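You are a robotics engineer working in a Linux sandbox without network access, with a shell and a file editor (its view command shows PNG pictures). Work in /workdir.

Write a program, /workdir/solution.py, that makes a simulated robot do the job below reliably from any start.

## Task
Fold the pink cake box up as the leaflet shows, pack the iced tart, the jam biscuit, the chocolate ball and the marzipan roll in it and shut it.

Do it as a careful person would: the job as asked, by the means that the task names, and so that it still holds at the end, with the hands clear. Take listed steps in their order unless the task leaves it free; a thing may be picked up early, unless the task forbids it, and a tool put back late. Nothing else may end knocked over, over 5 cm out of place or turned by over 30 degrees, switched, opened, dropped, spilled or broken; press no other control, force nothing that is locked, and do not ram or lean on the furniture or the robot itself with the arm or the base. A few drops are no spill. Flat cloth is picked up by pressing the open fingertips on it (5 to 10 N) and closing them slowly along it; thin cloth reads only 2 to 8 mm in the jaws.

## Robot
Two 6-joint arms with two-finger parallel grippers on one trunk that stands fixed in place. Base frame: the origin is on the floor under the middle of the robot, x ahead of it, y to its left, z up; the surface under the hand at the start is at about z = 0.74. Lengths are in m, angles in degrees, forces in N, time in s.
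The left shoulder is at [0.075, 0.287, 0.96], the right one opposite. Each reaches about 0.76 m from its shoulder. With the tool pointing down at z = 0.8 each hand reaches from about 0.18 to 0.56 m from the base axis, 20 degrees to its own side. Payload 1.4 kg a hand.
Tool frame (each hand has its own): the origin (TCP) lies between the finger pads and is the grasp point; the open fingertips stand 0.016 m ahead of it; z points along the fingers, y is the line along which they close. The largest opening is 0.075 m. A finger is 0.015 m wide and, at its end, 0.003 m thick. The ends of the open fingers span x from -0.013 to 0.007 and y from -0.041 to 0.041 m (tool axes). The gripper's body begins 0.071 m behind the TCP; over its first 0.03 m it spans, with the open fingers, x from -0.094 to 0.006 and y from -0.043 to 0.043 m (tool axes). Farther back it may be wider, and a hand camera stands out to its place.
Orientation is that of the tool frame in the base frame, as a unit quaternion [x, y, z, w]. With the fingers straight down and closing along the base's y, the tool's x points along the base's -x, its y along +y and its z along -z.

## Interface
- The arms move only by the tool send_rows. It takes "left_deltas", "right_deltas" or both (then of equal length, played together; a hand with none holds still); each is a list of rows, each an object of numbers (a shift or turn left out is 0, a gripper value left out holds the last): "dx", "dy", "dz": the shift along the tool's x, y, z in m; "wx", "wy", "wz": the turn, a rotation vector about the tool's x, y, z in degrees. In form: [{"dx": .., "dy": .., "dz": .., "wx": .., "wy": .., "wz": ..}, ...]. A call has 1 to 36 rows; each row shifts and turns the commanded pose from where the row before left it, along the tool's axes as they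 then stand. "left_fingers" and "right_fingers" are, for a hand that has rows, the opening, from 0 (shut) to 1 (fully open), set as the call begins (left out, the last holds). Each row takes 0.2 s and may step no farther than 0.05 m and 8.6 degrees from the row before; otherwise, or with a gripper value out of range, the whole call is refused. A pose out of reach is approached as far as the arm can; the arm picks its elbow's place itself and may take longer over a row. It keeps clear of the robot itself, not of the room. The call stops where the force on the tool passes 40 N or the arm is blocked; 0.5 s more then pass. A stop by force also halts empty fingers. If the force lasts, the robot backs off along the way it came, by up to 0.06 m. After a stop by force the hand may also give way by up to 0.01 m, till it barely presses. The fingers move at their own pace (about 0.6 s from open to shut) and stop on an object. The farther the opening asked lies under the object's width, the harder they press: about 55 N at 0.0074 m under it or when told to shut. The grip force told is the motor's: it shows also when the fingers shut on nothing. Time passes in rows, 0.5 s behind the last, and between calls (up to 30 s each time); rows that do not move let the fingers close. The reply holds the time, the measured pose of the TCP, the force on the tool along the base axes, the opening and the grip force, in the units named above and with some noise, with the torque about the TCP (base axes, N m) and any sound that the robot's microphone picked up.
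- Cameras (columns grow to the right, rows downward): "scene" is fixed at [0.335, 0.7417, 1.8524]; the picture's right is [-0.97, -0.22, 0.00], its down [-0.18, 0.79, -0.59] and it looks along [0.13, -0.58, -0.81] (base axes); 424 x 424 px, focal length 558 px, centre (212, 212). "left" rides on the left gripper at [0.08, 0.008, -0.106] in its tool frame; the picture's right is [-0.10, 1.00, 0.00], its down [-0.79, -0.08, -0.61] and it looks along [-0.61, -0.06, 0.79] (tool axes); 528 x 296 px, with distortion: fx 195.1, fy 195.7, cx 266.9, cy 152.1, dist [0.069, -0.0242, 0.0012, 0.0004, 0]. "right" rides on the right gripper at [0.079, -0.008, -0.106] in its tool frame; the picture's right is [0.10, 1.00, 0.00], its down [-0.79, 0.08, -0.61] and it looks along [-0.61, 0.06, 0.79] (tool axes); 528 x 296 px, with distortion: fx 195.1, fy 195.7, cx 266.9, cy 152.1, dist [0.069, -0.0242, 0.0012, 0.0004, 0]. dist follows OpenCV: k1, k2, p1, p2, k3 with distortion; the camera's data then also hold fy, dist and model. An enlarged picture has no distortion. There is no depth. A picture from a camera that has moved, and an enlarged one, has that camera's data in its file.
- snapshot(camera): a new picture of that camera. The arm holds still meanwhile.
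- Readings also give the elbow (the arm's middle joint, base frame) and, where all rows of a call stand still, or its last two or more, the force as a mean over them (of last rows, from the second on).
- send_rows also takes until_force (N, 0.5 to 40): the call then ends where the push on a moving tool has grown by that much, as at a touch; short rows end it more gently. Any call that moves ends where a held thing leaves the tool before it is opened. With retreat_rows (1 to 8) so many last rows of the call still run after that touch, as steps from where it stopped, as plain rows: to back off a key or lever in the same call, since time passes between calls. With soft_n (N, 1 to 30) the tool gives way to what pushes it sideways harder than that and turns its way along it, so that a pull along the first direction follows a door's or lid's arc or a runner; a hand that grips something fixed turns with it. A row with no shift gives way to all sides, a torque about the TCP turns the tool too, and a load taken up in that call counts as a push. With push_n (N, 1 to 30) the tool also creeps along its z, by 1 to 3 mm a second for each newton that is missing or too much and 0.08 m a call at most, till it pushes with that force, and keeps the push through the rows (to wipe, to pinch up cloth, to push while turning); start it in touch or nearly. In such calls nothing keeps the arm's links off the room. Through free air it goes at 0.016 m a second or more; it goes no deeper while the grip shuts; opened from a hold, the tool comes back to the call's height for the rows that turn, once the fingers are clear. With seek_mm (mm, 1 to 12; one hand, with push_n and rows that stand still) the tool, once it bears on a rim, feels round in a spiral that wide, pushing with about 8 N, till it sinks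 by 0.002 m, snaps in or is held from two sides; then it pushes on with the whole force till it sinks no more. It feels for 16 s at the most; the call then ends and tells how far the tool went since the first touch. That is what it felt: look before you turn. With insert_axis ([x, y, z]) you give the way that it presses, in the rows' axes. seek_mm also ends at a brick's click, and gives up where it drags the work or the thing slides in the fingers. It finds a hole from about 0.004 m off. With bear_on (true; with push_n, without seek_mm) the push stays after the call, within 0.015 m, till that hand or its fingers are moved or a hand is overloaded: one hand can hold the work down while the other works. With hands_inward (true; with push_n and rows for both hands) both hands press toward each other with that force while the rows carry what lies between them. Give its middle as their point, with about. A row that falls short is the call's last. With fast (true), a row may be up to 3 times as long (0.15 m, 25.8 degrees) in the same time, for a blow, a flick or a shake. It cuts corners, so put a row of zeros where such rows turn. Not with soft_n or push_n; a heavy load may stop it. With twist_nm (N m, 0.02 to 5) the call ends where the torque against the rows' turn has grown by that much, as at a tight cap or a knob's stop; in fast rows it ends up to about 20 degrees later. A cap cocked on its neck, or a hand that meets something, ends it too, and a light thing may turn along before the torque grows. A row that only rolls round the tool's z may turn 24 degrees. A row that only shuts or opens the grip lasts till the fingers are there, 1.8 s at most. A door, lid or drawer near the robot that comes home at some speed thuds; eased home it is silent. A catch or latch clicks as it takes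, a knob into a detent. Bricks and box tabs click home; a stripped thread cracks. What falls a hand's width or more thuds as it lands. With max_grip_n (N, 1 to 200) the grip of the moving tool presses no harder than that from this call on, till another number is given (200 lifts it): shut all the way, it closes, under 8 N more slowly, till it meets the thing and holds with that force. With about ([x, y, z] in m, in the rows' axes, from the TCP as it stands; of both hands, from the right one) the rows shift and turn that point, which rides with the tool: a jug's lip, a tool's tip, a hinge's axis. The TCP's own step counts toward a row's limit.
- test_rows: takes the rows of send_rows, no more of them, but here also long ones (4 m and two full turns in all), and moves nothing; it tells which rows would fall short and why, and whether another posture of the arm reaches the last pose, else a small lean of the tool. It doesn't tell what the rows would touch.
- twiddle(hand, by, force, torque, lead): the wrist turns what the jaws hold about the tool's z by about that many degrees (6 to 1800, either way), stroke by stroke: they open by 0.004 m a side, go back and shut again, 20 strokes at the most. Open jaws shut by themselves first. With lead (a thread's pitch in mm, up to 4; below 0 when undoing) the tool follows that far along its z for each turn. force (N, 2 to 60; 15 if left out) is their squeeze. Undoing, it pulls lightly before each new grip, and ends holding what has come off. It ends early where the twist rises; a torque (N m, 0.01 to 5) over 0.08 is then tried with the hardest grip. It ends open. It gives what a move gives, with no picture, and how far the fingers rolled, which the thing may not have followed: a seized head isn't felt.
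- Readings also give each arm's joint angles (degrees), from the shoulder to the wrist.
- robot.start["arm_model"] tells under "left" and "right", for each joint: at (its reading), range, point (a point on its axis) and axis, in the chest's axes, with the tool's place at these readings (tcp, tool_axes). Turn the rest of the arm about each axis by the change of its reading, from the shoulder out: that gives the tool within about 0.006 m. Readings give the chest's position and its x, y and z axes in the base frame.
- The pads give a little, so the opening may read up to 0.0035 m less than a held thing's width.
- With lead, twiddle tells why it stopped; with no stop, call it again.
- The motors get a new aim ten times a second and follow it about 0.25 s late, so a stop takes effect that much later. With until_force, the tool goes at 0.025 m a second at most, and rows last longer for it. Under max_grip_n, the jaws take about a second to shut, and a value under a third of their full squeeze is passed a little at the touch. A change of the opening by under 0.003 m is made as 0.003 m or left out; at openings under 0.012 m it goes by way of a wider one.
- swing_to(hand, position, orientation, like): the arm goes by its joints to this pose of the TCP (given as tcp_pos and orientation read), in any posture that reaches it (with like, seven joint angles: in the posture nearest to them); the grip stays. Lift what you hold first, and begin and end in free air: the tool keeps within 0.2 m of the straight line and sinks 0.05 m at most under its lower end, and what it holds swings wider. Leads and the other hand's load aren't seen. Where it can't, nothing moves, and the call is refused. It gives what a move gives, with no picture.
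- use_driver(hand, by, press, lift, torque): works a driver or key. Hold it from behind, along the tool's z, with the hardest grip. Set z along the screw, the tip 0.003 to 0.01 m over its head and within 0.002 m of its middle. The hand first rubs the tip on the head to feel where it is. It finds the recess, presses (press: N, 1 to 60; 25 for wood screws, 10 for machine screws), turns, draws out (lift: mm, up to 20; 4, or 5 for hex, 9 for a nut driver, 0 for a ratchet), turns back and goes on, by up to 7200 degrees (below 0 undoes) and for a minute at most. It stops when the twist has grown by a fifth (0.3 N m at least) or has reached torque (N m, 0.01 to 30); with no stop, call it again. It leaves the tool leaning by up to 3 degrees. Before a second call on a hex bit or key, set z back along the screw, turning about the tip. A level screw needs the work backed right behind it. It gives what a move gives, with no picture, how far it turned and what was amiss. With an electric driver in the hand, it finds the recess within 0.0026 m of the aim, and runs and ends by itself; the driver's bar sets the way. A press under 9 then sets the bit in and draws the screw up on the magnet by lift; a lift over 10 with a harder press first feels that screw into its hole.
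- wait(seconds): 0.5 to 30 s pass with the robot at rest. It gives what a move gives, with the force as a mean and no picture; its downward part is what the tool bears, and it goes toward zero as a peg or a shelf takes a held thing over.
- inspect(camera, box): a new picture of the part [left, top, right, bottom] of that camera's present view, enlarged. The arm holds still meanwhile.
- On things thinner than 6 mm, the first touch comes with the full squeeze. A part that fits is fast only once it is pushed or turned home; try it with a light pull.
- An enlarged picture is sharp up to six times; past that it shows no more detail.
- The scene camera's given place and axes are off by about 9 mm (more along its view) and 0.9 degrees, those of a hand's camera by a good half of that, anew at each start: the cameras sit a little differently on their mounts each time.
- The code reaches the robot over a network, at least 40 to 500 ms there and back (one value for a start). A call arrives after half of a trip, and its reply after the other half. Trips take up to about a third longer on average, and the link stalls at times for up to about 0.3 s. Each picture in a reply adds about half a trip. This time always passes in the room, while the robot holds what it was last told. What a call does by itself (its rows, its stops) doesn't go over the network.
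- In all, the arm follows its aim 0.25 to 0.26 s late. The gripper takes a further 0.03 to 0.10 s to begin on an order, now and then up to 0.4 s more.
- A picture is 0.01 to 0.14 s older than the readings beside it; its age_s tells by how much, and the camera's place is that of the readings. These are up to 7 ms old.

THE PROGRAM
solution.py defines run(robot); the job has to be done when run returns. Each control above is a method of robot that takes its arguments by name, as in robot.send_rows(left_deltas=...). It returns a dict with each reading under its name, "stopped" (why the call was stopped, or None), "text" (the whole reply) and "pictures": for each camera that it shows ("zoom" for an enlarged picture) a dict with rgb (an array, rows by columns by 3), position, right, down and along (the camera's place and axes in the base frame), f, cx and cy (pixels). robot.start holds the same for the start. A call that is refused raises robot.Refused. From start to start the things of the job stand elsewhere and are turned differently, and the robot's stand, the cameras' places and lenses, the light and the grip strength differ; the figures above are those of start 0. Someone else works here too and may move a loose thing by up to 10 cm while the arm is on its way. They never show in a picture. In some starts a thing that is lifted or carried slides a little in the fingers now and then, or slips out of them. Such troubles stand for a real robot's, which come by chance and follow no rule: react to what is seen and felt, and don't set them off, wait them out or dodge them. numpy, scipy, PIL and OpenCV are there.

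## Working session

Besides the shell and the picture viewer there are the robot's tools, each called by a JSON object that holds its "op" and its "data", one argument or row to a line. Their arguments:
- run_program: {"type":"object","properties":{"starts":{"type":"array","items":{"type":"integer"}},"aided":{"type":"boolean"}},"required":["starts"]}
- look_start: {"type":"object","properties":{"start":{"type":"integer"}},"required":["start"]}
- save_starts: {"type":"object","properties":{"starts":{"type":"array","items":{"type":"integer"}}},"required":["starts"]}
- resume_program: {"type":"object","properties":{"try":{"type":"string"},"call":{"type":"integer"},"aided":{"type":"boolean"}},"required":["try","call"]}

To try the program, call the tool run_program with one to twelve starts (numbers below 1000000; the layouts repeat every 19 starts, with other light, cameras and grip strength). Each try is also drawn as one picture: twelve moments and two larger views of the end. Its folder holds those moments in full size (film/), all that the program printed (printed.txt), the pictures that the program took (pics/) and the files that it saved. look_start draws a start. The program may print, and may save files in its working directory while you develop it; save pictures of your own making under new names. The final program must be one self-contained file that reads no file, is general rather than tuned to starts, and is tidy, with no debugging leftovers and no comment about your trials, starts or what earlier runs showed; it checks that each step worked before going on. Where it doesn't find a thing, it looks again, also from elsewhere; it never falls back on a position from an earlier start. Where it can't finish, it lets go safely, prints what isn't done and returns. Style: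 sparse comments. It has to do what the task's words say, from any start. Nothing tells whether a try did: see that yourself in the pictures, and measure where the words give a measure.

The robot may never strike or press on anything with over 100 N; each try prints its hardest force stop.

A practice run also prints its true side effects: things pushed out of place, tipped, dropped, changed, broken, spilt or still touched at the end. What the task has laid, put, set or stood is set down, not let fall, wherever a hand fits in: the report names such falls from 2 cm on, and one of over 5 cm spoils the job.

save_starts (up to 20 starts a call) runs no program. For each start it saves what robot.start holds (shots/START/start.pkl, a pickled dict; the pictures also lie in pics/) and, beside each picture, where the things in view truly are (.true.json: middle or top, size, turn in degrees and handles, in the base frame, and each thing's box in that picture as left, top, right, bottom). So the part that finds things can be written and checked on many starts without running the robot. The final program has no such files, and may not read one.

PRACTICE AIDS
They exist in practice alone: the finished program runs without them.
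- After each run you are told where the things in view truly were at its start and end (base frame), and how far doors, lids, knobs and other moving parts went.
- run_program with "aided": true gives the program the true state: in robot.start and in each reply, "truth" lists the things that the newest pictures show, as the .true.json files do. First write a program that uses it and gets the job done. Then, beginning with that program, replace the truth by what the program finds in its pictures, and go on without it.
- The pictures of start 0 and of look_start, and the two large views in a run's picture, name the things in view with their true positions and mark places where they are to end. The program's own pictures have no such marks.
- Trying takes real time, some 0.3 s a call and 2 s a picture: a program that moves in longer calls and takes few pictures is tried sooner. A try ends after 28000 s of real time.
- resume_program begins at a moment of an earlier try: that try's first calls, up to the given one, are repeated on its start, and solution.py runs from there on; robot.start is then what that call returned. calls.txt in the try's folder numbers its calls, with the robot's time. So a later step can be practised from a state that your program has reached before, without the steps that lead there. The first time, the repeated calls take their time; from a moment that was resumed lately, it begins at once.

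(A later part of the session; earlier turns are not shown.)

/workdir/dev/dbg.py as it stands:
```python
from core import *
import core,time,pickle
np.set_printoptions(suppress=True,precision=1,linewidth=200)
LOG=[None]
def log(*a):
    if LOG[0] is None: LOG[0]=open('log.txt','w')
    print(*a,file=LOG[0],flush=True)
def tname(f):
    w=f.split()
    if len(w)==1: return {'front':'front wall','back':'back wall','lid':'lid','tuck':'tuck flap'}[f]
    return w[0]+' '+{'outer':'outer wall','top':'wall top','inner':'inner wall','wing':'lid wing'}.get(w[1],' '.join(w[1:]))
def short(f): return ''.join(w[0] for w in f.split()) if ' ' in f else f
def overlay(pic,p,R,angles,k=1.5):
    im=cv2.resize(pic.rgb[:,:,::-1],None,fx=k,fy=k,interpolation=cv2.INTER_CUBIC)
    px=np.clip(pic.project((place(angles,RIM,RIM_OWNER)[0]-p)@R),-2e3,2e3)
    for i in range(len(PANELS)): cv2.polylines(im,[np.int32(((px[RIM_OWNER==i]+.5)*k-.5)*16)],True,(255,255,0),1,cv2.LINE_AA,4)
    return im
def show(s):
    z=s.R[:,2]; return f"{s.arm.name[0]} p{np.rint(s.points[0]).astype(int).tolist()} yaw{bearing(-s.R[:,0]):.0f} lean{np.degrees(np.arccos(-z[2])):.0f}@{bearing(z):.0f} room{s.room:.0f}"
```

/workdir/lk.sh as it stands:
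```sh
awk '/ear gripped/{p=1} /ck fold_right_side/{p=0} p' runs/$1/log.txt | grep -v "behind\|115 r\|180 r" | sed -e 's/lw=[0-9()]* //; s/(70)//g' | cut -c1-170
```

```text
truly, at the start (base frame, m): pink cake box middle [0.372, 0.25, 0.741], turned -90.0 degrees; iced tart middle [0.373, -0.064, 0.756], turned 8.0 degrees; pink cake box inside top [0.376, 0.25, 0.742], turned -90.0 degrees; jam biscuit middle [0.468, -0.05, 0.756], turned 8.0 degrees; chocolate ball middle [0.391, -0.183, 0.759], turned 8.0 degrees; marzipan roll middle [0.486, -0.169, 0.756], turned 14.0 degrees; pink cake box right outer wall middle [0.372, 0.133, 0.741], turned to -0.0 degrees (shut 90.0, open 0.0); pink cake box right front ear middle [0.289, 0.136, 0.741], turned to -0.0 degrees (shut 90.0, open 0.0); pink cake box front wall middle [0.288, 0.25, 0.741], turned to 0.0 degrees (shut 90.0, open 0.0); pink cake box right wall top middle [0.372, 0.105, 0.741], turned to 0.0 degrees (shut 90.0, open 0.0); pink cake box right inner wall middle [0.372, 0.077, 0.741], turned to 0.0 degrees (shut 90.0, open 0.0); pink cake box right back ear middle [0.455, 0.136, 0.741], turned to 0.0 degrees (shut 90.0, open 0.0); pink cake box back wall middle [0.456, 0.25, 0.741], turned to -0.0 degrees (shut 90.0, open 0.0); pink cake box left outer wall middle [0.371, 0.367, 0.741], turned to -0.0 degrees (shut 90.0, open 0.0); pink cake box left front ear middle [0.288, 0.364, 0.741], turned to -0.0 degrees (shut 90.0, open 0.0); cake sheet middle [0.429, -0.116, 0.744], turned 8.0 degrees
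truly, at the end (base frame, m): pink cake box left wall top middle [0.388, 0.21, 0.793], turned to 89.5 degrees (shut 90.0, open 0.0); pink cake box left outer wall middle [0.387, 0.211, 0.767], turned to 89.5 degrees (shut 90.0, open 0.0); cake sheet middle [0.429, -0.116, 0.744], turned 8.0 degrees; pink cake box lid middle [0.43, 0.131, 0.791], turned to 90.6 degrees (shut 90.0, open 0.0); pink cake box back wall middle [0.481, 0.159, 0.767], turned to 91.5 degrees (shut 90.0, open 0.0); pink cake box tuck flap middle [0.381, 0.105, 0.766], turned to 93.1 degrees (shut 90.0, open 0.0); pink cake box front wall middle [0.378, 0.103, 0.767], turned to 89.1 degrees (shut 90.0, open 0.0); pink cake box right wall top middle [0.472, 0.053, 0.793], turned to 87.8 degrees (shut 90.0, open 0.0); pink cake box right outer wall middle [0.473, 0.051, 0.767], turned to 89.5 degrees (shut 90.0, open 0.0); pink cake box right lid wing middle [0.468, 0.058, 0.772], turned to 88.9 degrees (shut 90.0, open 0.0); pink cake box right inner wall middle [0.471, 0.056, 0.768], turned to 91.4 degrees (shut 90.0, open 0.0)
truly, parts that move: pink cake box right outer wall turns from 90 (shut) to 0 (open) degrees: -0 at the start, -0 to 90.5 on the way, 89.5 at the end; pink cake box right front ear turns from 90 (shut) to 0 (open) degrees: -0 at the start, -8.1 to 157.1 on the way, 89.5 at the end; pink cake box front wall turns from 90 (shut) to 0 (open) degrees: 0 at the start, 0 to 144.7 on the way, 89.1 at the end; pink cake box right wall top turns from 90 (shut) to 0 (open) degrees: 0 at the start, -0.5 to 103 on the way, 87.8 at the end; pink cake box right inner wall turns from 90 (shut) to 0 (open) degrees: 0 at the start, -0.3 to 105.4 on the way, 91.4 at the end; pink cake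 box right back ear turns from 90 (shut) to 0 (open) degrees: 0 at the start, -19.1 to 145.1 on the way, 89.5 at the end; pink cake box back wall turns from 90 (shut) to 0 (open) degrees: -0 at the start, -0.2 to 145.8 on the way, 91.5 at the end; pink cake box left outer wall turns from 90 (shut) to 0 (open) degrees: -0 at the start, -0 to 90.5 on the way, 89.5 at the end

start 41340: the program ran to its end; ended at 1050 s after 634 calls; force stops 0; side effects: none; picture: runs/112_start41340/film.png
truly, at the start (base frame, m): pink cake box middle [0.35, 0.167, 0.741], turned -110.0 degrees; iced tart middle [0.341, -0.169, 0.756], turned -36.0 degrees; pink cake box inside top [0.354, 0.166, 0.742], turned -110.0 degrees; jam biscuit middle [0.419, -0.226, 0.756], turned -36.0 degrees; chocolate ball middle [0.271, -0.266, 0.759], turned -36.0 degrees; marzipan roll middle [0.348, -0.323, 0.756], turned -30.0 degrees; pink cake box right wall top middle [0.302, 0.03, 0.741], turned to 0.0 degrees (shut 90.0, open 0.0); pink cake box right outer wall middle [0.311, 0.057, 0.741], turned to -0.0 degrees (shut 90.0, open 0.0); pink cake box right inner wall middle [0.292, 0.004, 0.741], turned to 0.0 degrees (shut 90.0, open 0.0); pink cake box right front ear middle [0.234, 0.087, 0.741], turned to -0.0 degrees (shut 90.0, open 0.0); pink cake box right back ear middle [0.39, 0.032, 0.741], turned to 0.0 degrees (shut 90.0, open 0.0); cake sheet middle [0.345, -0.246, 0.744], turned -36.0 degrees; pink cake box front wall middle [0.271, 0.195, 0.741], turned to 0.0 degrees (shut 90.0, open 0.0); pink cake box back wall middle [0.43, 0.139, 0.741], turned to -0.0 degrees (shut 90.0, open 0.0); pink cake box right lid wing middle [0.477, 0.014, 0.741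], turned to 0.0 degrees (shut 90.0, open 0.0); pink cake box lid middle [0.509, 0.111, 0.741], turned to -0.0 degrees (shut 90.0, open 0.0)
truly, at the end (base frame, m): cake sheet middle [0.345, -0.246, 0.744], turned -36.0 degrees; pink cake box left wall top middle [0.381, 0.216, 0.793], turned to 90.6 degrees (shut 90.0, open 0.0); pink cake box left outer wall middle [0.38, 0.218, 0.767], turned to 89.5 degrees (shut 90.0, open 0.0); pink cake box lid middle [0.42, 0.137, 0.791], turned to 90.7 degrees (shut 90.0, open 0.0); pink cake box tuck flap middle [0.372, 0.112, 0.766], turned to 94.8 degrees (shut 90.0, open 0.0); pink cake box front wall middle [0.368, 0.11, 0.767], turned to 89.1 degrees (shut 90.0, open 0.0); pink cake box right wall top middle [0.46, 0.057, 0.793], turned to 89.3 degrees (shut 90.0, open 0.0); pink cake box right outer wall middle [0.461, 0.055, 0.767], turned to 89.5 degrees (shut 90.0, open 0.0); pink cake box right lid wing middle [0.456, 0.062, 0.771], turned to 91.2 degrees (shut 90.0, open 0.0); pink cake box right inner wall middle [0.459, 0.06, 0.768], turned to 89.9 degrees (shut 90.0, open 0.0)
truly, parts that move: pink cake box right wall top turns from 90 (shut) to 0 (open) degrees: 0 at the start, -0.4 to 100.3 on the way, 89.3 at the end; pink cake box right outer wall turns from 90 (shut) to 0 (open) degrees: -0 at the start, -0 to 90.5 on the way, 89.5 at the end; pink cake box right inner wall turns from 90 (shut) to 0 (open) degrees: 0 at the start, -0.3 to 108.1 on the way, 89.9 at the end; pink cake box right front ear turns from 90 (shut) to 0 (open) degrees: -0 at the start, -10.2 to 150.9 on the way, 89.5 at the end; pink cake box right back ear turns from 90 (shut) to 0 (open) degrees: 0 at the start, -7.8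 to 148.5 on the way, 89.5 at the end; pink cake box front wall turns from 90 (shut) to 0 (open) degrees: 0 at the start, 0 to 145.7 on the way, 89.1 at the end; pink cake box back wall turns from 90 (shut) to 0 (open) degrees: -0 at the start, -0.2 to 141.4 on the way, 91.5 at the end; pink cake box right lid wing turns from 90 (shut) to 0 (open) degrees: 0 at the start, 0 to 154.7 on the way, 91.2 at the end

start 41474: the program ran to its end; ended at 1000 s after 647 calls; force stops 0; side effects: none; picture: runs/112_start41474/film.png
truly, at the start (base frame, m): pink cake box middle [0.458, 0.169, 0.741], turned -88.0 degrees; iced tart middle [0.51, -0.221, 0.756], turned 95.0 degrees; pink cake box inside top [0.462, 0.169, 0.742], turned -88.0 degrees; jam biscuit middle [0.501, -0.125, 0.756], turned 95.0 degrees; chocolate ball middle [0.629, -0.209, 0.759], turned 95.0 degrees; marzipan roll middle [0.62, -0.114, 0.756], turned 101.0 degrees; pink cake box front wall middle [0.374, 0.167, 0.741], turned to 0.0 degrees (shut 90.0, open 0.0); pink cake box right front ear middle [0.378, 0.053, 0.741], turned to -0.0 degrees (shut 90.0, open 0.0); pink cake box left front ear middle [0.372, 0.281, 0.741], turned to -0.0 degrees (shut 90.0, open 0.0); pink cake box right outer wall middle [0.461, 0.052, 0.741], turned to -0.0 degrees (shut 90.0, open 0.0); pink cake box right wall top middle [0.462, 0.024, 0.741], turned to 0.0 degrees (shut 90.0, open 0.0); pink cake box right inner wall middle [0.463, -0.004, 0.741], turned to 0.0 degrees (shut 90.0, open 0.0); pink cake box left outer wall middle [0.455, 0.286, 0.741], turned to -0.0 degrees (shut 90.0, open 0.0); pink cake box back wall middle [0.543, 0.171, 0.741], turned to -0.0 degrees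 (shut 90.0, open 0.0); pink cake box left wall top middle [0.454, 0.314, 0.741], turned to 0.0 degrees (shut 90.0, open 0.0); pink cake box right back ear middle [0.544, 0.057, 0.741], turned to 0.0 degrees (shut 90.0, open 0.0)
truly, at the end (base frame, m): pink cake box left wall top middle [0.389, 0.194, 0.793], turned to 90.1 degrees (shut 90.0, open 0.0); pink cake box left outer wall middle [0.388, 0.196, 0.767], turned to 89.5 degrees (shut 90.0, open 0.0); pink cake box left lid wing middle [0.39, 0.188, 0.771], turned to 88.8 degrees (shut 90.0, open 0.0); cake sheet middle [0.566, -0.167, 0.744], turned 95.0 degrees; pink cake box lid middle [0.427, 0.114, 0.791], turned to 90.8 degrees (shut 90.0, open 0.0); pink cake box right wall top middle [0.465, 0.033, 0.793], turned to 88.3 degrees (shut 90.0, open 0.0); pink cake box back wall middle [0.479, 0.138, 0.767], turned to 91.5 degrees (shut 90.0, open 0.0); pink cake box tuck flap middle [0.378, 0.091, 0.766], turned to 95.9 degrees (shut 90.0, open 0.0); pink cake box front wall middle [0.374, 0.089, 0.767], turned to 89.1 degrees (shut 90.0, open 0.0); pink cake box right outer wall middle [0.466, 0.031, 0.767], turned to 89.5 degrees (shut 90.0, open 0.0); pink cake box right lid wing middle [0.461, 0.038, 0.771], turned to 88.9 degrees (shut 90.0, open 0.0); pink cake box right inner wall middle [0.464, 0.036, 0.768], turned to 90.9 degrees (shut 90.0, open 0.0)
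truly, parts that move: pink cake box front wall turns from 90 (shut) to 0 (open) degrees: 0 at the start, 0 to 144.9 on the way, 89.1 at the end; pink cake box right front ear turns from 90 (shut) to 0 (open) degrees: -0 at the start, -8.6 to 149.7 on the way, 89.5 at the end; pink cake box left front ear turns from 90 (shut) to 0 (open) degrees: -0 at the start, -8.6 to 148.6 on the way, 89.5 at the end; pink cake box right outer wall turns from 90 (shut) to 0 (open) degrees: -0 at the start, -0 to 90.5 on the way, 89.5 at the end; pink cake box right wall top turns from 90 (shut) to 0 (open) degrees: 0 at the start, -0.4 to 103.3 on the way, 88.3 at the end; pink cake box right inner wall turns from 90 (shut) to 0 (open) degrees: 0 at the start, -0.3 to 111 on the way, 90.9 at the end; pink cake box left outer wall turns from 90 (shut) to 0 (open) degrees: -0 at the start, -0 to 90.5 on the way, 89.5 at the end; pink cake box back wall turns from 90 (shut) to 0 (open) degrees: -0 at the start, -0.2 to 139.8 on the way, 91.5 at the end
```

```bash
cd /workdir; cat sm.sh; for d in runs/112_*; do echo $d $(cat $d/printed.txt | tail -2 | cut -c1-150); done; ./lk.sh 112_start40132 | cut -c1-220 | head -30
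```

```text
#!/bin/bash
# short summary of the runs with a number
for d in /workdir/runs/$1_*; do echo "=== $(basename $d): $(grep '== ck' $d/log.txt | tail -1) $(grep -h FAILED $d/printed.txt)"; grep -e '  #' -e 'ok=False' -e 'Failure' -e 'Error' -e 'iced  ' -e RETRY -e '  F ' $d/log.txt | grep -v -e 'click' -e 'raise ' -e 'held thing left' | cut -c1-${2:-170} | head -${3:-8}; grep ' end l' $d/log.txt | cut -d'|' -f2-; done
runs/112_start39997
runs/112_start40132
runs/112_start40268
runs/112_start40397
runs/112_start40535
runs/112_start40669
runs/112_start40804
runs/112_start40938
runs/112_start41072
runs/112_start41206
runs/112_start41340
runs/112_start41474
280 463s ear gripped l [44.8 89.3 38.4] f [-0.  -0.3 -0.6] w1.0/57 | front=86(86) back=60(59) lfe=86(90) ri=4(9) rfe=88(86) | [388 220   1]  [370 227   2]
283 470s ear down l [27.4 90.  31.4] f [ 2.4 -0.4 -3.9] w1.0/57 | front=86(86) lfe=86(90) ri=4(9) rfe=88(86) | [391 221   1] tilt1 [370 227   2]
  look#285 r ok=True shift 3 n293 sp0.015 bare0.00 su16 0.8s
297 490s stroked r [ -7.3 -75.6  27.5] f [ 0.1 -0.3 -3.5] w27.6/0 | lfe=86(90) ro=90 rt=104 ri=37 | [389 224   0] tilt1 [372 227   2]
299 493s upright l [18.9 91.7 28.8] f [  6.5  -0.7 -10.9] w1.0/57 | lfe=86(90) ro=90 rt=103 ri=37 | [386 222   1] tilt2 [372 227   2]
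302 496s squeezed r [ -6.4 -82.   25.9] f [ 0.  -0.7 -2.7] w12.9/22 | lfe=86(90) ro=90 rt=100 ri=62 | [386 222   1] tilt1 [372 227   2]
304 497s hard r [ -6.1 -82.2  26.5] f [ 0.2 -0.5 -3. ] w12.3/57 | lfe=86(90) ro=90 rt=97 ri=66 | [386 223   1] tilt1 [372 227   2]
307 503s slid r [ -8.5 -79.6  21.2] f [  2.1   1.1 -17.1] w12.9/10 | lfe=86(90) ro=90 rt=98 ri=66 | [384 224   3]  [372 227   2]
311 508s squeezed r [-10.  -84.4  28.6] f [ 0.4  0.1 -2.7] w7.0/24 | lfe=86(90) ro=90 rt=73 ri=103 | [385 223   3]  [372 227   2]
313 509s stuck r [-10.6 -85.1  28.5] f [ 0.3  0.  -2.5] w5.9/20 | lfe=86(90) ro=90 rt=74 ri=107 | [385 223   2]  [372 227   2]
  # 316 ['heard: click, click']
317 518s slid r [-12.3 -85.9   9.7] f [  2.1   1.2 -22.2] w6.3/13 | lfe=86(90) ro=90 rt=96 ri=84 | [385 223   2]  [372 227   2]
```

```bash
cd /workdir && cat src/d_hands.py src/g_shut.py src/h_job.py
```

```text
# ---------------------------------------------------------------- moves; poses are in the box's frame unless named otherwise

FREE_NEAR, FREE_FAR, FREE_RIGHT = 180, 628, 32
SURVEY_PLACES = (330, 190), (330, 330), (400, 60), (430, 220)


def hand(yaw, toward=X, lean=0):
    """Tool axes, fingers down: the camera behind the heading yaw, the tips swung by lean toward a direction."""
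    return rot(np.cross(toward, Z), lean) @ rot(Z, yaw) @ DOWN


def pad(R, direction, opening=75):
    """The tool's point at the end of the finger pad that lies toward a direction."""
    return np.sign(R[:, 1] @ direction) * opening / 2 * Y


def lower_corner(R):
    return np.clip(-60 * R[2, 0], -5, 5) * X


def astride(inward, camera_side, skew=0):
    """Tool axes, on the flat blank, with a pad on each face of the card and the fingers pointing inward."""
    return rot(Z, skew) @ np.c_[camera_side, np.cross(inward, camera_side), inward]


def family(flap):
    return [flap] + [name for child, panel in PANELS.items() if panel[0] == flap for name in family(child)]


class Hands(Rig):
    def note(self, *a):
        pass

    def rim(self):
        return place(self.state[ANGLES], RIM, RIM_OWNER)[0]

    def held(self, panel, point, R, shape=None):
        """The pose of a hand that holds a panel at a point of the flat blank."""
        o, F = panel_frames(self.angles(shape or {}))[panel]
        return o + F @ point, F @ R

    def go(self, arm, *poses, force=O, at=O, **options):
        return self.move(arm, *[self.aim(arm, *pose, force, at) for pose in poses], **options)

    def travel(self, arm, goal, opening):
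        height = max(self.rim()[:, 2].max(), 40) + 30
        return self.move(arm, *self.transit(arm, goal, height), opening=opening, step=40, swing=8.2)

    def park(self, arm):
        for _ in range(3):
            if self.travel(arm, (vec(300, 460 if arm is self.left else -300, 950), DOWN), None):
                return

    def confirm(self, arm, *guesses):
        if not self.look(arm, *guesses):
            raise Failure('the box does not look as it should')

    def peer(self, arm, point, R, *guesses, at=O):
        """Goes to a pose by the box with open fingers and looks at it from there."""
        self.travel(arm, within_reach(arm.side, *self.aim(arm, point, R, at=at)), 75)
        self.confirm(arm, *guesses)

    def hover(self, arm, point, R, *guesses, at=O):
        """Peers until the box is found where it was expected."""
        for _ in range(4):
            self.peer(arm, point, R, *guesses, at=at)
            if np.linalg.norm(self.where(arm, at) - point) < 15:
                return
        raise Failure(f'the {arm.name} hand does not get to the box')

    def survey(self, flaps=()):
        """Searches the table for the box from above, from several places if need be; the flaps named may stand anyhow."""
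        arm = self.left
        for x, y in SURVEY_PLACES:
            self.travel(arm, within_reach(1, vec(x, y, 960), hand(0, X, -15)), 75)
            scene, picture = Picture(self.robot.snapshot(camera='scene')['pictures']['scene']), self.snapshot(arm)
            self.state[:2] = 400, y
            best = max(self.search(arm, picture, 192, np.arange(-180, 180, 8), scene),
                       key=lambda fit: fit.score + scene.agreement(*box_view(fit.state, scene.position, scene.axes), fit.state[ANGLES]) / 25)
            if self.adopt([self.reshape(arm, picture, best, flaps)]):
                self.note('found', arm)
                return
        raise Failure('the box is not to be found')

    def clear_hands(self):
        for arm in self.arms:
            if self.pose(arm)[0][2] < TABLE + 195:
                self.move(arm, self.aim_world(arm, *self.pose(arm)), opening=min(75, arm.width + 22), max_grip_n=200, pause=3)
                self.withdraw(arm, 70)
            self.park(arm)

    def astray(self, pose):
        return np.linalg.norm(self.state[:2] - pose[:2]) > 30 or abs(self.state[2] - pose[2]) > 12

    def pin(self, arm, spot, R, force=12):
        """Holds the card down with the shut fingers."""
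        at = lower_corner(R)
        self.hover(arm, spot - 95 * R[:, 2], R, at=at)
        self.go(arm, (spot - 85 * R[:, 2], R), at=at, opening=0, pause=1)
        self.go(arm, (spot - 13 * R[:, 2], R), at=at, step=20)
        touch, pressed = (self.aim(arm, spot + CARD * Z, R, -f * Z, at)[0] for f in (0, force))
        force *= 132 / max(132, np.linalg.norm(pressed - touch))
        self.go(arm, (spot + CARD * Z, R), at=at, step=5)
        for push in force * vec(1, 0.8, 0.6):
            self.move(arm, *[self.aim(arm, spot + CARD * Z, R, -f * push * Z, at) for f in (0.33, 0.67, 1)], step=12)
            if not self.interrupted():
                return
        raise Failure(f'the {arm.name} hand cannot hold the box down')

    def withdraw(self, arm, distance=85, opening=None):
        """Lets off any push and draws the hand back along its fingers."""
        tip, R = self.pose(arm)
        back = within_reach(arm.side, *self.aim_world(arm, tip - distance * R[:, 2], R))
        self.move(arm, self.aim_world(arm, tip, R), back, opening=opening)

    def in_free_area(self, x, y, yaw, margin=0):
        """The nearest pose at which the box keeps off the robot, the tray and the leaflet."""
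        reach = self.rim() @ rot(Z, yaw).T
        x = max(min(x, FREE_FAR - reach[:, 0].max()), FREE_NEAR - reach[:, 0].min())
        return vec(x, max(y, FREE_RIGHT + margin - reach[:, 1].min()), yaw)

    def check_grip(self, arm, flap):
        if self.interrupted() or not 0.4 < arm.width < 9:
            raise Failure(f'the {flap} is not in the fingers')

    def carry(self, arm, pose, goal):
        """Takes the box along to a pose (x, y, yaw) with a hand that holds a wall."""
        way, path = np.linspace(self.state[BOX], goal, 2 + int(abs(goal[2] - self.state[2]) / 12)), []
        for k, stage in enumerate(way):
            self.state[BOX] = self.in_free_area(*stage, 24 * (0 < k < len(way) - 1))
            path.append(self.aim(arm, *pose))
        self.move(arm, *path, step=14, swing=5, pause=1)
        self.loosen(5, 3)
        self.check_grip(arm, 'wall')

    def drag(self, goal, force):
        """Slides the flat blank's middle to a place (x, y)."""
        arm, R = self.left, hand(-self.state[2])
        self.pin(arm, O, R, force)
        spot, pull = self.where(arm) * [1, 1, 0] + CARD * Z, O
        self.state[:2] = goal
        for _ in range(4):
            self.go(arm, (spot + pull, R), force=-force * Z, step=12, pause=1)
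            lag = (spot - self.where(arm)) * [1, 1, 0]
            if np.linalg.norm(lag) < 6:
                break
            pull = pull + lag
        self.withdraw(arm)
        self.loosen(10, 5)


# ---------------------------------------------------------------- the lid

SIDE_CLAMP = 'lid', vec(168, 72, 0), astride(-Y, X, -30)
FORK = 'lid', vec(201, -5, 7), astride(-X, -Y, -45)
TUCK_POSE, LID_POSE, SHUT_POSE = vec(338, 142, 12), vec(358, 140, 11), vec(420, 130, 22)


class Closer(Packer):
    def frame(self, flap, angle):
        return panel_frames(self.angles({flap: angle}))[flap]

    def in_box(self, arm):
        return self.where(arm), box_frame(self.state)[1].T @ self.pose(arm)[1]

    def other(self, arm):
        return self.left if arm is self.right else self.right

    def bend_wing(self, arm, R, turning, top):
        """Takes a wing round with the shut fingers, pushing as hard as it takes while the hand that holds the lid
        pushes back. Returns the angle reached and a function that gives both hands' commands for other angles."""
        wing, inward, holder = arm.name + ' wing', -arm.side * Y, self.other(arm)

        def pose(angle):
            (o, F), Q = self.frame(wing, angle), rot(Z, turning * angle / top) @ R
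            along = F.T @ Q[:, 2]
            behind = 4 - 12 * min(0, along[2]) / max(along @ inward, 0.45)
            return o + F @ vec(180, 113 * arm.side, -behind), Q

        def commands(angle, share, grip):
            (point, Q), force = pose(angle), share * self.frame(wing, angle)[1] @ push
            return {arm: [self.aim(arm, point, Q, force)],
                    holder: [self.aim(holder, point, grip[1], -force - 1.5 * Z, grip[1].T @ (point - grip[0]))]}

        start = min(self.angle(wing), 80) - 14
        tip, Q = pose(start)
        self.hover(arm, tip - 60 * Q[:, 2], Q)
        self.note('hover', arm)
        tip, Q = pose(start)
        self.go(arm, (tip - 50 * Q[:, 2], Q), opening=0, pause=1)
        self.go(arm, (tip, Q), step=12)
        grip, goal, push, lag = self.in_box(holder), start + 14, O, 0
        for _ in range(14):
            step = min(top - goal, np.clip((24 if goal < 85 else 15) - lag, 0, 24))
            push = push + 2 * Z * np.clip(90 - goal, 0, step) / 90
            goal += step
            self.run(commands(goal, 1, grip), step=10)
            origin, H = self.in_box(holder)
            finger = grip[0] + grip[1] @ H.T @ (self.where(arm) - origin)
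            miss = self.frame(wing, goal)[1].T @ (pose(goal)[0] - finger)
            lag = np.degrees(miss[2] / 33)
            self.note(f'goal {goal:.0f} lag {lag:.0f} dr {miss @ inward:.0f} push {push}', arm)
            if goal - lag > top - 4 or push[2] > 5:
                break
            push = push + 0.08 * (miss[2] * Z + (miss @ inward) * inward)
        return goal - lag, commands

    def fold_right_wing(self, top=148):
        arm = self.right
        angle, commands = self.bend_wing(arm, hand(45, heading(60), 65), -30, top)
        self.wait(6)
        self.note('held', arm)
        grip = self.held(*SIDE_CLAMP)
        for back, share in ((top - 20, 0.4), (top - 45, 0.1), (65, 0)):
            self.run(commands(back, share, grip))
        self.withdraw(arm, 60)
        self.move(arm, opening=75)
        self.loosen(5, 3)
        self.expect('lid', self.angle('lid'), 3)
        self.expect('right wing', 0.634 * angle - 5, 4)
        self.look(arm)
        self.note('rest', arm)

    def crease_left_wing(self, top=92):
        """Takes the wing's first spring out in a grip; pushed instead, it would turn the box in the fork."""
        arm, A = self.left, astride(-Y, -X, -40)
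        at = lambda angle, out=0: self.held('left wing', vec(175, 108, 0) - out * A[:, 2], A, {'left wing': angle})
        self.hover(arm, *at(self.angle('left wing'), 80))
        start = self.angle('left wing')
        self.go(arm, at(start, 60), opening=45)
        self.go(arm, at(start), step=15)
        self.move(arm, opening=0)
        self.note('gripped', arm)
        self.check_grip(arm, 'left wing')
        self.go(arm, *map(at, np.linspace(start, top, 8)), step=10)
        self.note('over', arm)
        self.wait(5)
        self.go(arm, at(75), at(55))
        self.move(arm, opening=25)
        self.go(arm, at(55, 60))
        self.move(arm, opening=75)
        self.expect('left wing', sprung(top), 6)
        self.loosen(4, 4)
        self.look(arm)
        self.note('rest', arm)

    def guide_left_wing(self):
        """Holds the wing in while the other hand lowers the lid, until the wall has taken it."""
        arm = self.left
        _, commands = self.bend_wing(arm, hand(90, heading(-75), 50), 0, 106)
        paths = {arm: [], self.right: []}
        for lid in np.linspace(self.angle('lid'), 54, 16):
            self.expect('lid', lid, 3)
            for each, command in commands(106, 1, self.held(*FORK)).items():
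                paths[each] += command
        self.run(paths, pause=1)
        self.note('guided', arm)
        self.withdraw(arm, 50)
        self.loosen(5, 4)
        self.peer(arm, vec(-10, 80, 190), hand(0, X, 5), 'left wing', (88, 55, 20), 3)
        self.note('checked', arm)
        return self.angle('left wing') > 76

    def lower_lid(self):
        for _ in range(3):
            if self.angle('left wing') < 40:
                self.crease_left_wing()
            if self.guide_left_wing():
                self.steer_lid(self.right, FORK, 58, SHUT_POSE)
                self.right.trim()
                self.note('lowered', self.right)
                return
            self.steer_lid(self.right, FORK, -3, LID_POSE)
        raise Failure('the left wing does not go inside the wall')

    def crease_tuck(self, top=105):
        """Bends the tuck over in a firm grip while the other hand takes the lid back."""
        arm, grip = self.right, ('tuck', vec(249, -48, 0), astride(-X, -Y, -60))
        self.hover(arm, vec(20, -150, 160), hand(45, heading(60), 60))
        self.note('hover', arm)
        tip, R = self.held(*grip)
        self.go(arm, (tip - 75 * R[:, 2], R))
        self.go(arm, (tip, R), opening=50, step=15)
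        self.move(arm, opening=0, max_grip_n=200)
        self.note('gripped', arm)
        start = self.angle('lid'), self.angle('tuck')

        def swing(first, last, count):
            shapes = [{'lid': lid, 'tuck': tuck} for lid, tuck in np.linspace(first, last, count)]
            self.run({arm: [self.aim(arm, *self.held(*grip, shape)) for shape in shapes],
                      self.left: [self.aim(self.left, *self.held(*SIDE_CLAMP, shape), -1.5 * Z) for shape in shapes]})

        swing(start, (-20, top), 20)
        self.note('swung', arm)
        self.wait(6)
        self.note('held', arm)
        swing((-20, top), (-5, 60), 8)
        self.move(arm, opening=40)
        self.withdraw(arm, 70)
        self.move(arm, opening=75)
        self.loosen(5, 3)
        self.expect('lid', -5, 3)
        self.expect('tuck', 60, 4)
        self.note('rest', arm)

    def fork(self, out=0, up=0):
        """The pose astride the lid and the folded tuck; the hand doesn't follow a lid that is nearly shut."""
        F = self.frame('lid', min(self.angle('lid'), 58))[1]
        return self.on('lid', FORK[1]) + F @ vec(out, 0, -up), F @ FORK[2]

    def fork_tuck(self):
        """Comes down on the tuck with one finger while the other passes behind the lid; the tuck's spring is the grip."""
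        arm = self.right
        self.hover(arm, *self.fork(88))
        self.note('hover', arm)
        along = -self.frame('lid', self.angle('lid'))[1][:, 0]
        self.go(arm, self.fork(48), opening=40, step=15, pause=1)
        self.note('above', arm)
        for out, force in ((33, 1.5), (18, 2.5), (3, 2.5)):
            self.go(arm, self.fork(out), force=force * along, step=8)
            self.note(f'down {out}', arm)
        self.go(arm, self.fork(), force=1.5 * along, opening=17, max_grip_n=200, pause=3)
        self.expect('tuck', 150, 4)
        self.note('squeezed', arm)

    def steer_lid(self, arm, grip, lid, goal):
        """Takes the box to a pose and its lid to an angle with the hand that holds the lid."""
        start, path = np.r_[self.state[BOX], self.angle('lid')], []
        for share in np.linspace(0, 1, 5):
            *self.state[BOX], angle = start + share * (np.r_[goal, lid] - start)
            path.append(self.aim(arm, *self.held(*grip, {'lid': angle}), -1.5 * Z))
        self.move(arm, *path, step=12, swing=5, pause=1)
        self.expect('lid', lid, 4)
        self.loosen(8, 3)
        if self.interrupted():
            raise Failure('the lid is not in the fingers')

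    def clamp_lid(self):
        arm = self.left
        outside = lambda d: self.held('lid', SIDE_CLAMP[1] + d * vec(0.15, 1, 0) + 6 * Z, SIDE_CLAMP[2])
        self.loosen(5, 4)
        self.peer(arm, vec(20, 110, 170), hand(0, X, 30))
        self.hover(arm, *outside(85))
        self.note('hover', arm)
        self.go(arm, outside(50), outside(0), step=15)
        self.go(arm, self.held(*SIDE_CLAMP), opening=0, pause=3)
        self.expect('left wing', 0, 1)
        self.note('clamped', arm)

    def on_lid(self, angle, gap=0):
        return self.on('lid', vec(182, 55, -CARD - gap), {'lid': angle}), hand(-45, heading(-60), 22)

    def tuck_in(self):
        """Lowers the tuck behind the front wall and draws the fork out while the other hand keeps the lid down."""
        left, right = self.arms
        tip, R = self.on_lid(60)
        self.hover(left, tip + 60 * Z, R)
        self.note('hover', left)
        angle = 162 - self.angle('back')
        self.expect('lid', angle, 2)
        self.run({left: [self.aim(left, *self.on_lid(angle, 35))], right: [self.aim(right, *self.fork(), -Z)]},
                 openings={left: 0}, step=10, pause=1)
        self.note('low', right)
        self.go(left, self.on_lid(angle), force=-2 * Z, step=10)
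        self.note('on lid', left)
        self.go(right, self.fork(2, 5), opening=27, pause=1)
        self.note('opened', right)
        for out in (12, 24, 40):
            self.expect('lid', angle + out / 8, 2)
            self.run({left: [self.aim(left, *self.on_lid(angle + out / 8), -2 * Z)],
                      right: [self.aim(right, *self.fork(out, 5))]}, step=8)
            self.note(f'out {out}', right)
        self.go(right, self.fork(55, 35))
        self.note('right off', right)

    def press_lid(self):
        """Holds the lid shut till its crease has set; tells whether it stays so."""
        arm = self.left
        if arm.width > 10:
            self.hover(arm, *self.on_lid(70, 60))
            self.go(arm, self.on_lid(70, 10), opening=0, pause=1)
        self.go(arm, self.on_lid(85), force=-2 * Z, step=6)
        self.note('85', arm)
        self.go(arm, self.on_lid(90), force=-6 * Z, step=6)
        self.note('90', arm)
        self.wait(8)
        self.go(arm, *map(self.on_lid, (90, 85, 70, 50)), step=6)
        self.note('up', arm)
        for flap, angle in (('lid', 91), ('tuck', 95), ('left wing', 89), ('right wing', 89)):
            self.expect(flap, angle, 2)
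        self.withdraw(arm)
        self.loosen(3, 2)
        self.peer(arm, vec(0, 170, 130), hand(-90, heading(-90), 42), 'lid', (91, 75, 55))
        self.note('end', arm)
        return self.angle('lid') > 85

    def crease_lid(self):
        self.clamp_lid()
        self.steer_lid(self.left, SIDE_CLAMP, -5, TUCK_POSE)
        if self.angle('tuck') < 45:
            self.crease_tuck()
        if self.angle('right wing') < 70:
            self.fold_right_wing()

    def hand_over_lid(self):
        self.steer_lid(self.left, SIDE_CLAMP, 15, self.state[BOX].copy())
        self.fork_tuck()
        self.move(self.left, opening=40)
        self.withdraw(self.left, 90)
        self.expect('left wing', 10, 8)
        self.steer_lid(self.right, FORK, -3, LID_POSE)

    def shut(self):
        if self.angle('lid') < 65:
            self.crease_lid()
            self.hand_over_lid()
            self.lower_lid()
            self.tuck_in()
        if not self.press_lid():
            raise Failure('the lid does not stay shut')


# ---------------------------------------------------------------- the job

# Each step, in words, and the flaps whose angles are in doubt after it has gone wrong.
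STEPS = (
    (Closer.survey, 'finding the blank', ()),
    (Closer.fold_front, 'the front wall', ('front',)),
    (Closer.fold_back, 'the back wall', ('back', 'lid', 'left wing')),
    (Closer.fold_left_ears, 'the left ears', ('left front ear', 'left back ear', 'front', 'back', 'lid')),
    (Closer.fold_right_side, 'the right ears and side wall', ('right outer', 'right top', 'right inner', 'right front ear', 'right back ear')),
    (Closer.fold_left_side, 'the left side wall', ('left outer', 'left top', 'left inner', 'left front ear', 'left back ear')),
    (Closer.pack, 'packing the cakes', ('lid', 'left wing')),
    (Closer.shut, 'shutting the lid', ('lid', 'tuck', 'left wing', 'right wing')),
)


def attempt(job, step, flaps):
    """Does a step; after a failure it lets go, sees how the box stands and takes the step up from there."""
    for tries in range(1, 4):
        try:
            if tries > 1:
                job.clear_hands()
                job.survey(flaps)
                job.park(job.left)
            return step(job)
        except (Failure, job.robot.Refused, ValueError) as failure:
            if tries == 3:
                raise Failure(failure)
            print(f'Once more, as {failure}.')


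def run(robot):
    job = Closer(robot)
    job.park(job.right)
    for done, (step, _, flaps) in enumerate(STEPS):
        try:
            attempt(job, step, flaps)
        except Failure as failure:
            print(f'Giving up, as {failure}. Not done:', ', '.join(words for _, words, _ in STEPS[done:]))
            break
    job.clear_hands()
```

```bash
cd /workdir && ./sm.sh 112 170 6
```

```text
=== 112_start39997: == ck shut call 589 t 908.2 
  # 51 ['stopped in row 1 (left hand): the force on the tool passed its limit at 40 N (the readings are from after the stop); the commanded pose is now the measured one']
  # 295 ['stopped in row 2 (right hand): the force on the tool passed its limit at 40 N (the readings are from after the stop); the commanded pose is now the measured one
   iced  [ 30.  -34.3  13. ] t0 jam b [-20.4  30.2  13. ] t0 choco [32.7 48.3 16. ] t0 marzi [-25.3 -34.9  13. ] t0
 tuck=96(95) | [414 140  25]  [418 133  23]
=== 112_start40132: == ck shut call 605 t 980.0 
   iced  [ 27.1 -35.1  13. ] t0 jam b [-20.   29.6  13. ] t0 choco [30.5 47.2 16. ] t0 marzi [-28.9 -37.   14. ] t18
 tuck=90(95) rt=95(89) ri=84(89) | [443 134  23]  [422 136  23]
=== 112_start40268: == ck shut call 589 t 1140.2 
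   iced  [ 28.5 -35.   13. ] t0 jam b [-20.2  31.   13. ] t0 choco [36.2 47.9 16. ] t0 marzi [-24.1 -35.7  13. ] t0
 tuck=93(95) | [428 132  27]  [421 133  26]
=== 112_start40397: == ck shut call 613 t 966.3 
  # 367 ['stopped in row 4 (right hand): the force on the tool passed its limit at 40 N (the readings are from after the stop); the commanded pose is now the measured one
   iced  [ 29.2 -33.9  13. ] t0 jam b [-20.9  29.8  13. ] t0 choco [36.8 48.7 16. ] t0 marzi [-27.5 -35.6  14. ] t18
 tuck=94(95) | [425 146  27]  [421 138  26]
=== 112_start40535: == ck shut call 563 t 864.1 
   iced  [ 27.2 -36.1  13. ] t0 jam b [-20.4  30.2  13. ] t0 choco [36.1 48.  16. ] t0 marzi [-24.1 -34.4  13. ] t0
 tuck=94(95) rw=93(89) | [434 130  26]  [429 131  26]
=== 112_start40669: == ck shut call 640 t 1083.1 
  # 378 ["right hand out of reach, approached as far as the arm can: row 5 (row 5: the arm would meet the robot's body; short by 0.006 m and 0.0 degrees)"]
  # 379 ["right hand out of reach, approached as far as the arm can: row 1 (row 1: the arm would meet the robot's body; short by 0.003 m and 0.0 degrees)"]
  # 380 ["right hand out of reach, approached as far as the arm can: row 1 (row 1: the arm would meet the robot's body; short by 0.005 m and 0.0 degrees)"]
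   iced  [ 29.6 -32.   13. ] t0 jam b [-18.8  31.2  13. ] t0 choco [36.  49.3 16. ] t0 marzi [-24.6 -31.5  13. ] t0
 tuck=93(95) | [439 146  31]  [429 139  30]
=== 112_start40804: == ck shut call 605 t 966.8 
  # 307 ['stopped in row 2 (right hand): the force on the tool passed its limit at 40 N (the readings are from after the stop); the commanded pose is now the measured one
   iced  [ 27.1 -34.8  13. ] t0 jam b [-17.9  28.7  13. ] t0 choco [28.5 46.4 16. ] t0 marzi [-19.7 -35.5  13. ] t0
 tuck=97(95) | [413 135  26]  [415 132  25]
=== 112_start40938: == ck shut call 601 t 940.5 
   iced  [ 25.2 -36.8  13. ] t0 jam b [-19.9  30.5  13. ] t0 choco [34.1 46.9 16. ] t0 marzi [-25.3 -34.8  13. ] t0
 tuck=93(95) rw=94(89) | [426 120  23]  [421 133  25]
=== 112_start41072: == ck shut call 608 t 930.1 
   iced  [ 27.7 -34.7  13. ] t0 jam b [-20.1  31.4  13. ] t0 choco [33.9 48.3 16. ] t0 marzi [-24.3 -30.5  13. ] t0
 tuck=96(95) rw=94(89) | [422 125  23]  [415 135  24]
=== 112_start41206: == ck shut call 606 t 1220.2 
   iced  [ 30.3 -32.9  13. ] t0 jam b [-19.3  30.8  13. ] t0 choco [35.1 49.9 16. ] t0 marzi [-26.5 -35.1  13. ] t0
 tuck=93(95) | [430 131  28]  [421 136  30]
=== 112_start41340: == ck shut call 628 t 1036.3 
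   iced  [ 24.9 -34.4  13. ] t0 jam b [-18.1  30.1  13. ] t0 choco [32.6 48.2 16. ] t0 marzi [-23. -38.  13.] t0
 tuck=95(95) | [421 137  27]  [419 133  26]
=== 112_start41474: == ck shut call 641 t 986.2 
  # 181 ['stopped in row 10 (right hand): the arm was blocked (hand on something outside); the commanded pose is now the measured one'] 'stopped in row 10 (right hand): t
   iced  [ 26.1 -34.2  13. ] t0 jam b [-20.6  31.5  13. ] t0 choco [28.6 49.6 16. ] t0 marzi [-23.4 -30.   13. ] t0
 tuck=96(95) | [427 114  25]  [420 132  27]
```

```bash
cd /workdir && cat dev/harness.py | head -150
```

```text
from dbg import *
import traceback,os,copy
class Wrap:
    def __init__(s,robot): s._r=robot; s.start=robot.start; s.Refused=robot.Refused; s.n=0; s.truth={}; s.seen=[]; s.t=0; s.lastpics={}; s.eat(robot.start)
    def eat(s,r):
        if 'truth' in r:
            s.seen=[t['name'].replace('pink cake box ','') for t in r['truth']]
            for n,t in zip(s.seen,r['truth']): s.truth[n]=t
        if 'right' in r.get('pictures',{}): s.lastpic=r['pictures']['right']
        s.lastpics.update(r.get('pictures',{}))
        if 'left_ft_force' in r: s.F={k:np.linalg.norm(r[k+'_ft_force']) for k in('left','right')}
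        s.t=r.get('t',s.t); s.reply=r; return r
    def __getattr__(s,k):
        f=getattr(s._r,k)
        def g(**kw):
            s.n+=1; r=s.eat(f(**kw))
            if k not in('snapshot','inspect'):
                ex=[l[:210] for l in r['text'].split('\n') if not l.startswith(('left_','right_','t:','chest','left joints','right joints','stops so','stopped: None','stopped: no'))]
                if max(s.F.values())>28: log('  F',s.n,{k[0]:np.round(r[k+'_ft_force']).astype(int).tolist() for k in s.F if s.F[k]>28},[f.name for f in traceback.extract_stack()[-6:-2] if f.name not in('move','go','run')][-1:])
                if ex: log('  #',s.n,ex,*([repr(r['stopped'])[:60]] if r['stopped'] else []))
            return r
        return g
def dev(Base):
    class Dev(Base):
        verbose=True
        def note(s,tag,arm=None,at=O):
            if not s.verbose: return
            r=s.robot
            if arm is not None and r.truth and s.last!=r.n: r.snapshot(camera=arm.name)
            a=' '.join(f"{short(f)}={r.truth[tname(f)]['now']:.0f}({s.angle(f):.0f})" for f in FLAPS if tname(f) in r.seen and (abs(r.truth[tname(f)]['now'])>2 or abs(s.angle(f))>2) and not (abs(s.angle(f)-89)<2.5 and abs(r.truth[tname(f)]['now']-89.5)<3))
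            b=r.truth.get('pink cake box')
            log(f'{r.n} {r.t:.0f}s {tag}',*([arm.name[0],s.where(arm,at),'f',s.push(arm),f'w{arm.width:.1f}/{getattr(arm,"squeeze",0):.0f}',*(['e',arm.strain()] if s.errs else [])] if arm else []),*[f'F{k[0]}{v:.0f}' for k,v in r.F.items() if v>26],'|',a,'|',*([np.array([b['centre'][0]*1e3,b['centre'][1]*1e3,wrap(b['yaw']+90)]).astype(int),f"tilt{b['tilt']}"*(b['tilt']>0)] if b else []),np.rint(s.state[BOX]).astype(int))
        last=-1; errs=False; clicks=0
        def judge(s,arm,pic,*a):
            p0=s.where(arm); before=copy.deepcopy({k:v for k,v in s.__dict__.items() if k in('state','covariance','left','right','arms','fixed')})
            t0=time.process_time(); ok=Base.judge(s,arm,pic,*a); r=s.robot; s.last=r.n; d=np.linalg.norm(s.where(arm)-p0); b=s.best
            T={f:r.truth[tname(f)]['now'] for f in FLAPS if tname(f) in r.seen}
            off=[f"{short(f)}={T[f]:.0f}({s.angle(f):.0f})" for f in T if abs(T[f]-s.angle(f))>7]
            if not ok or d>10 or b.inliers<45 or b.spill>0.015 or b.surprise>30 or off: log(f'  look#{r.n} {arm.name[0]} ok={ok} shift {d:.0f} n{b.inliers} sp{b.spill:.3f} bare{b.bare:.2f} su{b.surprise:.0f} {time.process_time()-t0:.1f}s',*off)
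            os.makedirs('ov',exist_ok=True); cv2.imwrite(f'ov/{r.n:03d}.jpg',overlay(pic,*s.view(arm,b.state),b.state[ANGLES]))
            pickle.dump((before,arm.name,r.lastpics[arm.name],a,T),open(f'ov/{r.n:03d}.pkl','wb'))
            return ok
        def snapshot(s,arm):
            s.pic=Base.snapshot(s,arm)
            if arm is s.right and s.step=='pack':
                T=s.robot.truth; s.shots.append(dict(n=s.robot.n,known=dict(s.cakes),state=s.state[:3].copy(),data=s.robot.lastpic,cam=arm.camera(s.state),pose=s.pose(arm),w=arm.width,truth={n:T[n] for n in CAKES if n in s.robot.seen},by=traceback.extract_stack()[-2].name))
                pickle.dump(s.shots,open('cakes.pkl','wb'))
            return s.pic
        step=None
        def ck(s,name):
            s.__dict__.pop("note",None)
            d={k:v for k,v in s.__dict__.items() if k not in('robot','pic','sight','shots','best')}
            pickle.dump((d,s.robot.n,s.robot.truth),open(f'ck_{name}.pkl','wb')); log(f'== ck {name} call {s.robot.n} t {s.robot.t}')
        def film(s,size=450,p=None):
            c=s.scene0; d=(box_frame(s.state)[0]+[0,0,50] if p is None else p)-c.position; u,v=c.project(d@c.axes); r=c.focal[0]*size/2/(d@c.axes[:,2])
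            u,v=np.clip([u,v],r,424-r); z=s.robot.inspect(camera='scene',box=[float(x) for x in(u-r,v-r,u+r,v+r)])['pictures']['zoom']
            os.makedirs('ov',exist_ok=True); cv2.imwrite(f'ov/{s.robot.n:03d}z.jpg',z['rgb'][:,:,::-1])
        def zoom(s,arm,at=O,r=45):
            p,A=arm.camera_mount(s.state); u,v=s.pic0.project((at-p)@A)
            u,v=np.clip(u,r,528-r),np.clip(v,r,296-r); z=s.robot.inspect(camera=arm.name,box=[float(x) for x in(u-r,v-r,u+r,v+r)])['pictures']['zoom']
            os.makedirs('ov',exist_ok=True); cv2.imwrite(f'ov/{s.robot.n:03d}h.jpg',z['rgb'][:,:,::-1])
        def peek(s,arm,point,r=30,flat=None):
            p,A=s.view(arm); u,v=s.pic0.project((point-p)@A)
            u,v=np.clip(u,r,528-r),np.clip(v,r,296-r); z=s.robot.inspect(camera=arm.name,box=[float(x) for x in(u-r,v-r,u+r,v+r)])['pictures']['zoom']
            os.makedirs('ov',exist_ok=True); cv2.imwrite(f'ov/{s.robot.n:03d}p.jpg',z['rgb'][:,:,::-1])
            if flat:
                zp=Picture(z); wide=s.pic; A2=A@(wide.axes.T@zp.axes); k=12
                gu,gv=np.meshgrid(np.arange(-flat*k,flat*k)/k,np.arange(-15*k,15*k)/k)
                P=np.stack([point[0]+gu,point[1]-gv,0*gu+point[2]],-1); px=zp.project((P-p)@A2).astype(np.float32)
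                im=cv2.remap(z['rgb'][:,:,::-1],px[...,0],px[...,1],cv2.INTER_LINEAR)
                for m in range(-14,15,2): cv2.line(im,(0,(15-m)*k),(10+10*(m%10==0),(15-m)*k),(255,0,0))
                for m in range(-flat,flat,2): cv2.line(im,((flat+m)*k,0),((flat+m)*k,10+10*(m%10==0)),(255,0,0))
                cv2.imwrite(f'ov/{s.robot.n:03d}f.jpg',im)
        pic0=Picture(pickle.load(open('/workdir/shots/0/start.pkl','rb'))['pictures']['left'])
    def make(robot,ck=None):
        w=Wrap(robot)
        if ck is None:
            g=Dev(w); g.scene0=Picture(robot.start['pictures']['scene']); return g
        g=Dev.__new__(Dev); d,w.n,w.truth=pickle.load(open(ck,'rb')); g.__dict__.update(d); g.robot=w
        for a in g.arms:
            if not hasattr(a,'adrift'): a.adrift=False
        return g
    return make
def guard(f):
    def run(robot):
        try: f(robot)
        except Exception: log(traceback.format_exc()[-700:])
    return run
NAMES=[s[0].__name__ for s in STEPS]
def drive(robot,ck=None,until=None,cls=None):
    g=dev(cls or Closer)(robot,ck); g.shots=[]
    if ck is None: g.park(g.right)
    name=ck and os.path.basename(ck)[3:-4]
    first=0 if ck is None else NAMES.index({'find_blank':'survey','set_box':'fold_left_side'}.get(name,name))+1
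    if not hasattr(g,'packed'): g.cakes,g.packed,g.places,g.surveys={},[],[],0
    for step,(_,_,flaps) in zip(NAMES[first:],STEPS[first:]):
        g.step=step
        def logged(g):
            try: getattr(g,step)()
            except Exception as e:
                log('RETRY',g.robot.n,repr(e),[f.name for f in traceback.extract_tb(e.__traceback__)][1:]); g.film(); raise
        try: attempt(g,logged,flaps)
        except Exception:
            log(traceback.format_exc()[-300:]); print('FAILED in',step); g.film(); break
        if step=='pack' and g.robot.truth:
            T=g.robot.truth; b=T['pink cake box']; B=rot(Z,b['yaw']+90)
            log('  ',*[f"{n[:5]} {(np.array(T[n]['centre'])-b['centre'])*1e3@B} t{T[n]['tilt']}" for n in CAKES])
        g.ck(step)
        if step==until: return g
    g.clear_hands()
    return g
def borrow(robot,ck):
    """a job with the calibration of another run on the same start, and the box as it truly is"""
    g=dev(Closer)(robot,ck); g.shots=[]; r=g.robot; r.n=0; g.wait(0.5)
    for a in g.arms: a.halt(); a.drag=0*a.drag; a.sag=0*a.sag; a.adrift=False
    for c in('scene','left','right'): r.snapshot(camera=c)
    b=r.truth['pink cake box']; g.state[BOX]=b['centre'][0]*1e3,b['centre'][1]*1e3,wrap(b['yaw']+90); g.loosen(4,2)
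    for f in FLAPS:
        if tname(f) in r.truth: g.expect(f,r.truth[tname(f)]['now'],2)
    return g
```

```bash
cd /workdir && grep -n -B6 -A6 '# 181' runs/112_start41474/log.txt | cut -c1-260; sed -n 175,185p runs/112_start41474/calls.txt | cut -c1-200
```

```text
33-152 210s under l [159.9 108.4   6. ] f [-0.3 -0.7 -1.1] w43.7/0 | front=86(89) lw=34(30) | [414 162  73]  [404 180  75]
34-154 211s gripped 21 1.10 l [156.4  90.8  23.6] f [ 0.7 -0.  -0.2] w1.1/59 | front=86(89) back=2(0) lid=-2(0) lw=66(66) | [414 162  73]  [404 180  75]
35-156 219s over l [13.  93.8 83.5] f [-1.7 -1.7 -6.7] w1.1/59 | front=86(89) back=140(0) lid=-75(0) lbe=-4(-0) lw=64(66) rbe=-4(-0) | [411 160  75]  [404 180  75]
36-158 232s held l [12.8 93.7 83.5] f [-1.7 -1.7 -6.8] w1.1/59 | front=86(89) back=140(0) lid=-75(0) lbe=-5(-0) lw=64(66) rbe=-5(-0) | [411 160  75]  [404 180  75]
37-163 238s back done l [ 66.8 104.  138.9] f [ 0. -0. -0.] w74.7/0 | front=86(89) back=75(75) lid=-37(-37) lw=36(36) | [412 160  75]  [403 178  77]
38-== ck fold_back call 165 t 244.0
39:  # 181 ['stopped in row 10 (right hand): the arm was blocked (hand on something outside); the commanded pose is now the measured one'] 'stopped in row 10 (right hand): the arm was blocked (hand o
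40-187 283s behind l [-76.9 127.5  18.8] f [ 0.6 -0.3 -0.9] w0.0/45 | front=86(86) back=72(71) rbe=-1(-2) | [382 215   0]  [370 233   2]
41-189 287s swept l [-37.9  55.5  23.9] f [-0.3 -0.6 -0.6] w0.0/46 | front=78(86) back=72(71) lfe=149(0) rbe=-1(-2) | [382 215   0]  [370 233   2]
42-191 294s held l [-37.9  55.5  24.2] f [-0.2 -0.7 -0.6] w0.0/45 | front=78(86) back=72(71) lfe=148(0) rbe=-1(-2) | [382 215   0]  [370 233   2]
43-195 302s rest l [ 48.6 110.  129.2] f [-0.  0.  0.] w75.1/0 | front=78(80) back=72(70) lw=36(37) rbe=-1(-2) | [382 215   0]  [370 231   3]
44-200 307s behind l [ 82.5 127.5  17. ] f [0.4 0.1 0.1] w0.0/45 | back=71(71) lw=36(36) rbe=-1(-3) | [382 215   0]  [371 231   2]
45-202 311s swept l [47.  56.7 37.2] f [ 0.7 -0.7 -1.1] w0.0/45 | front=78(80) back=62(71) lbe=146(-1) lw=36(36) rbe=-1(-3) | [382 215   0]  [371 231   2]
175 263.4 s send_rows
176 267.4 s send_rows
177 267.4 s snapshot
178 268.5 s send_rows
179 269.9 s send_rows
180 271.0 s send_rows
181 274.1 s send_rows
182 276.4 s send_rows
183 280.0 s send_rows
184 280.0 s snapshot
185 281.1 s send_rows
```

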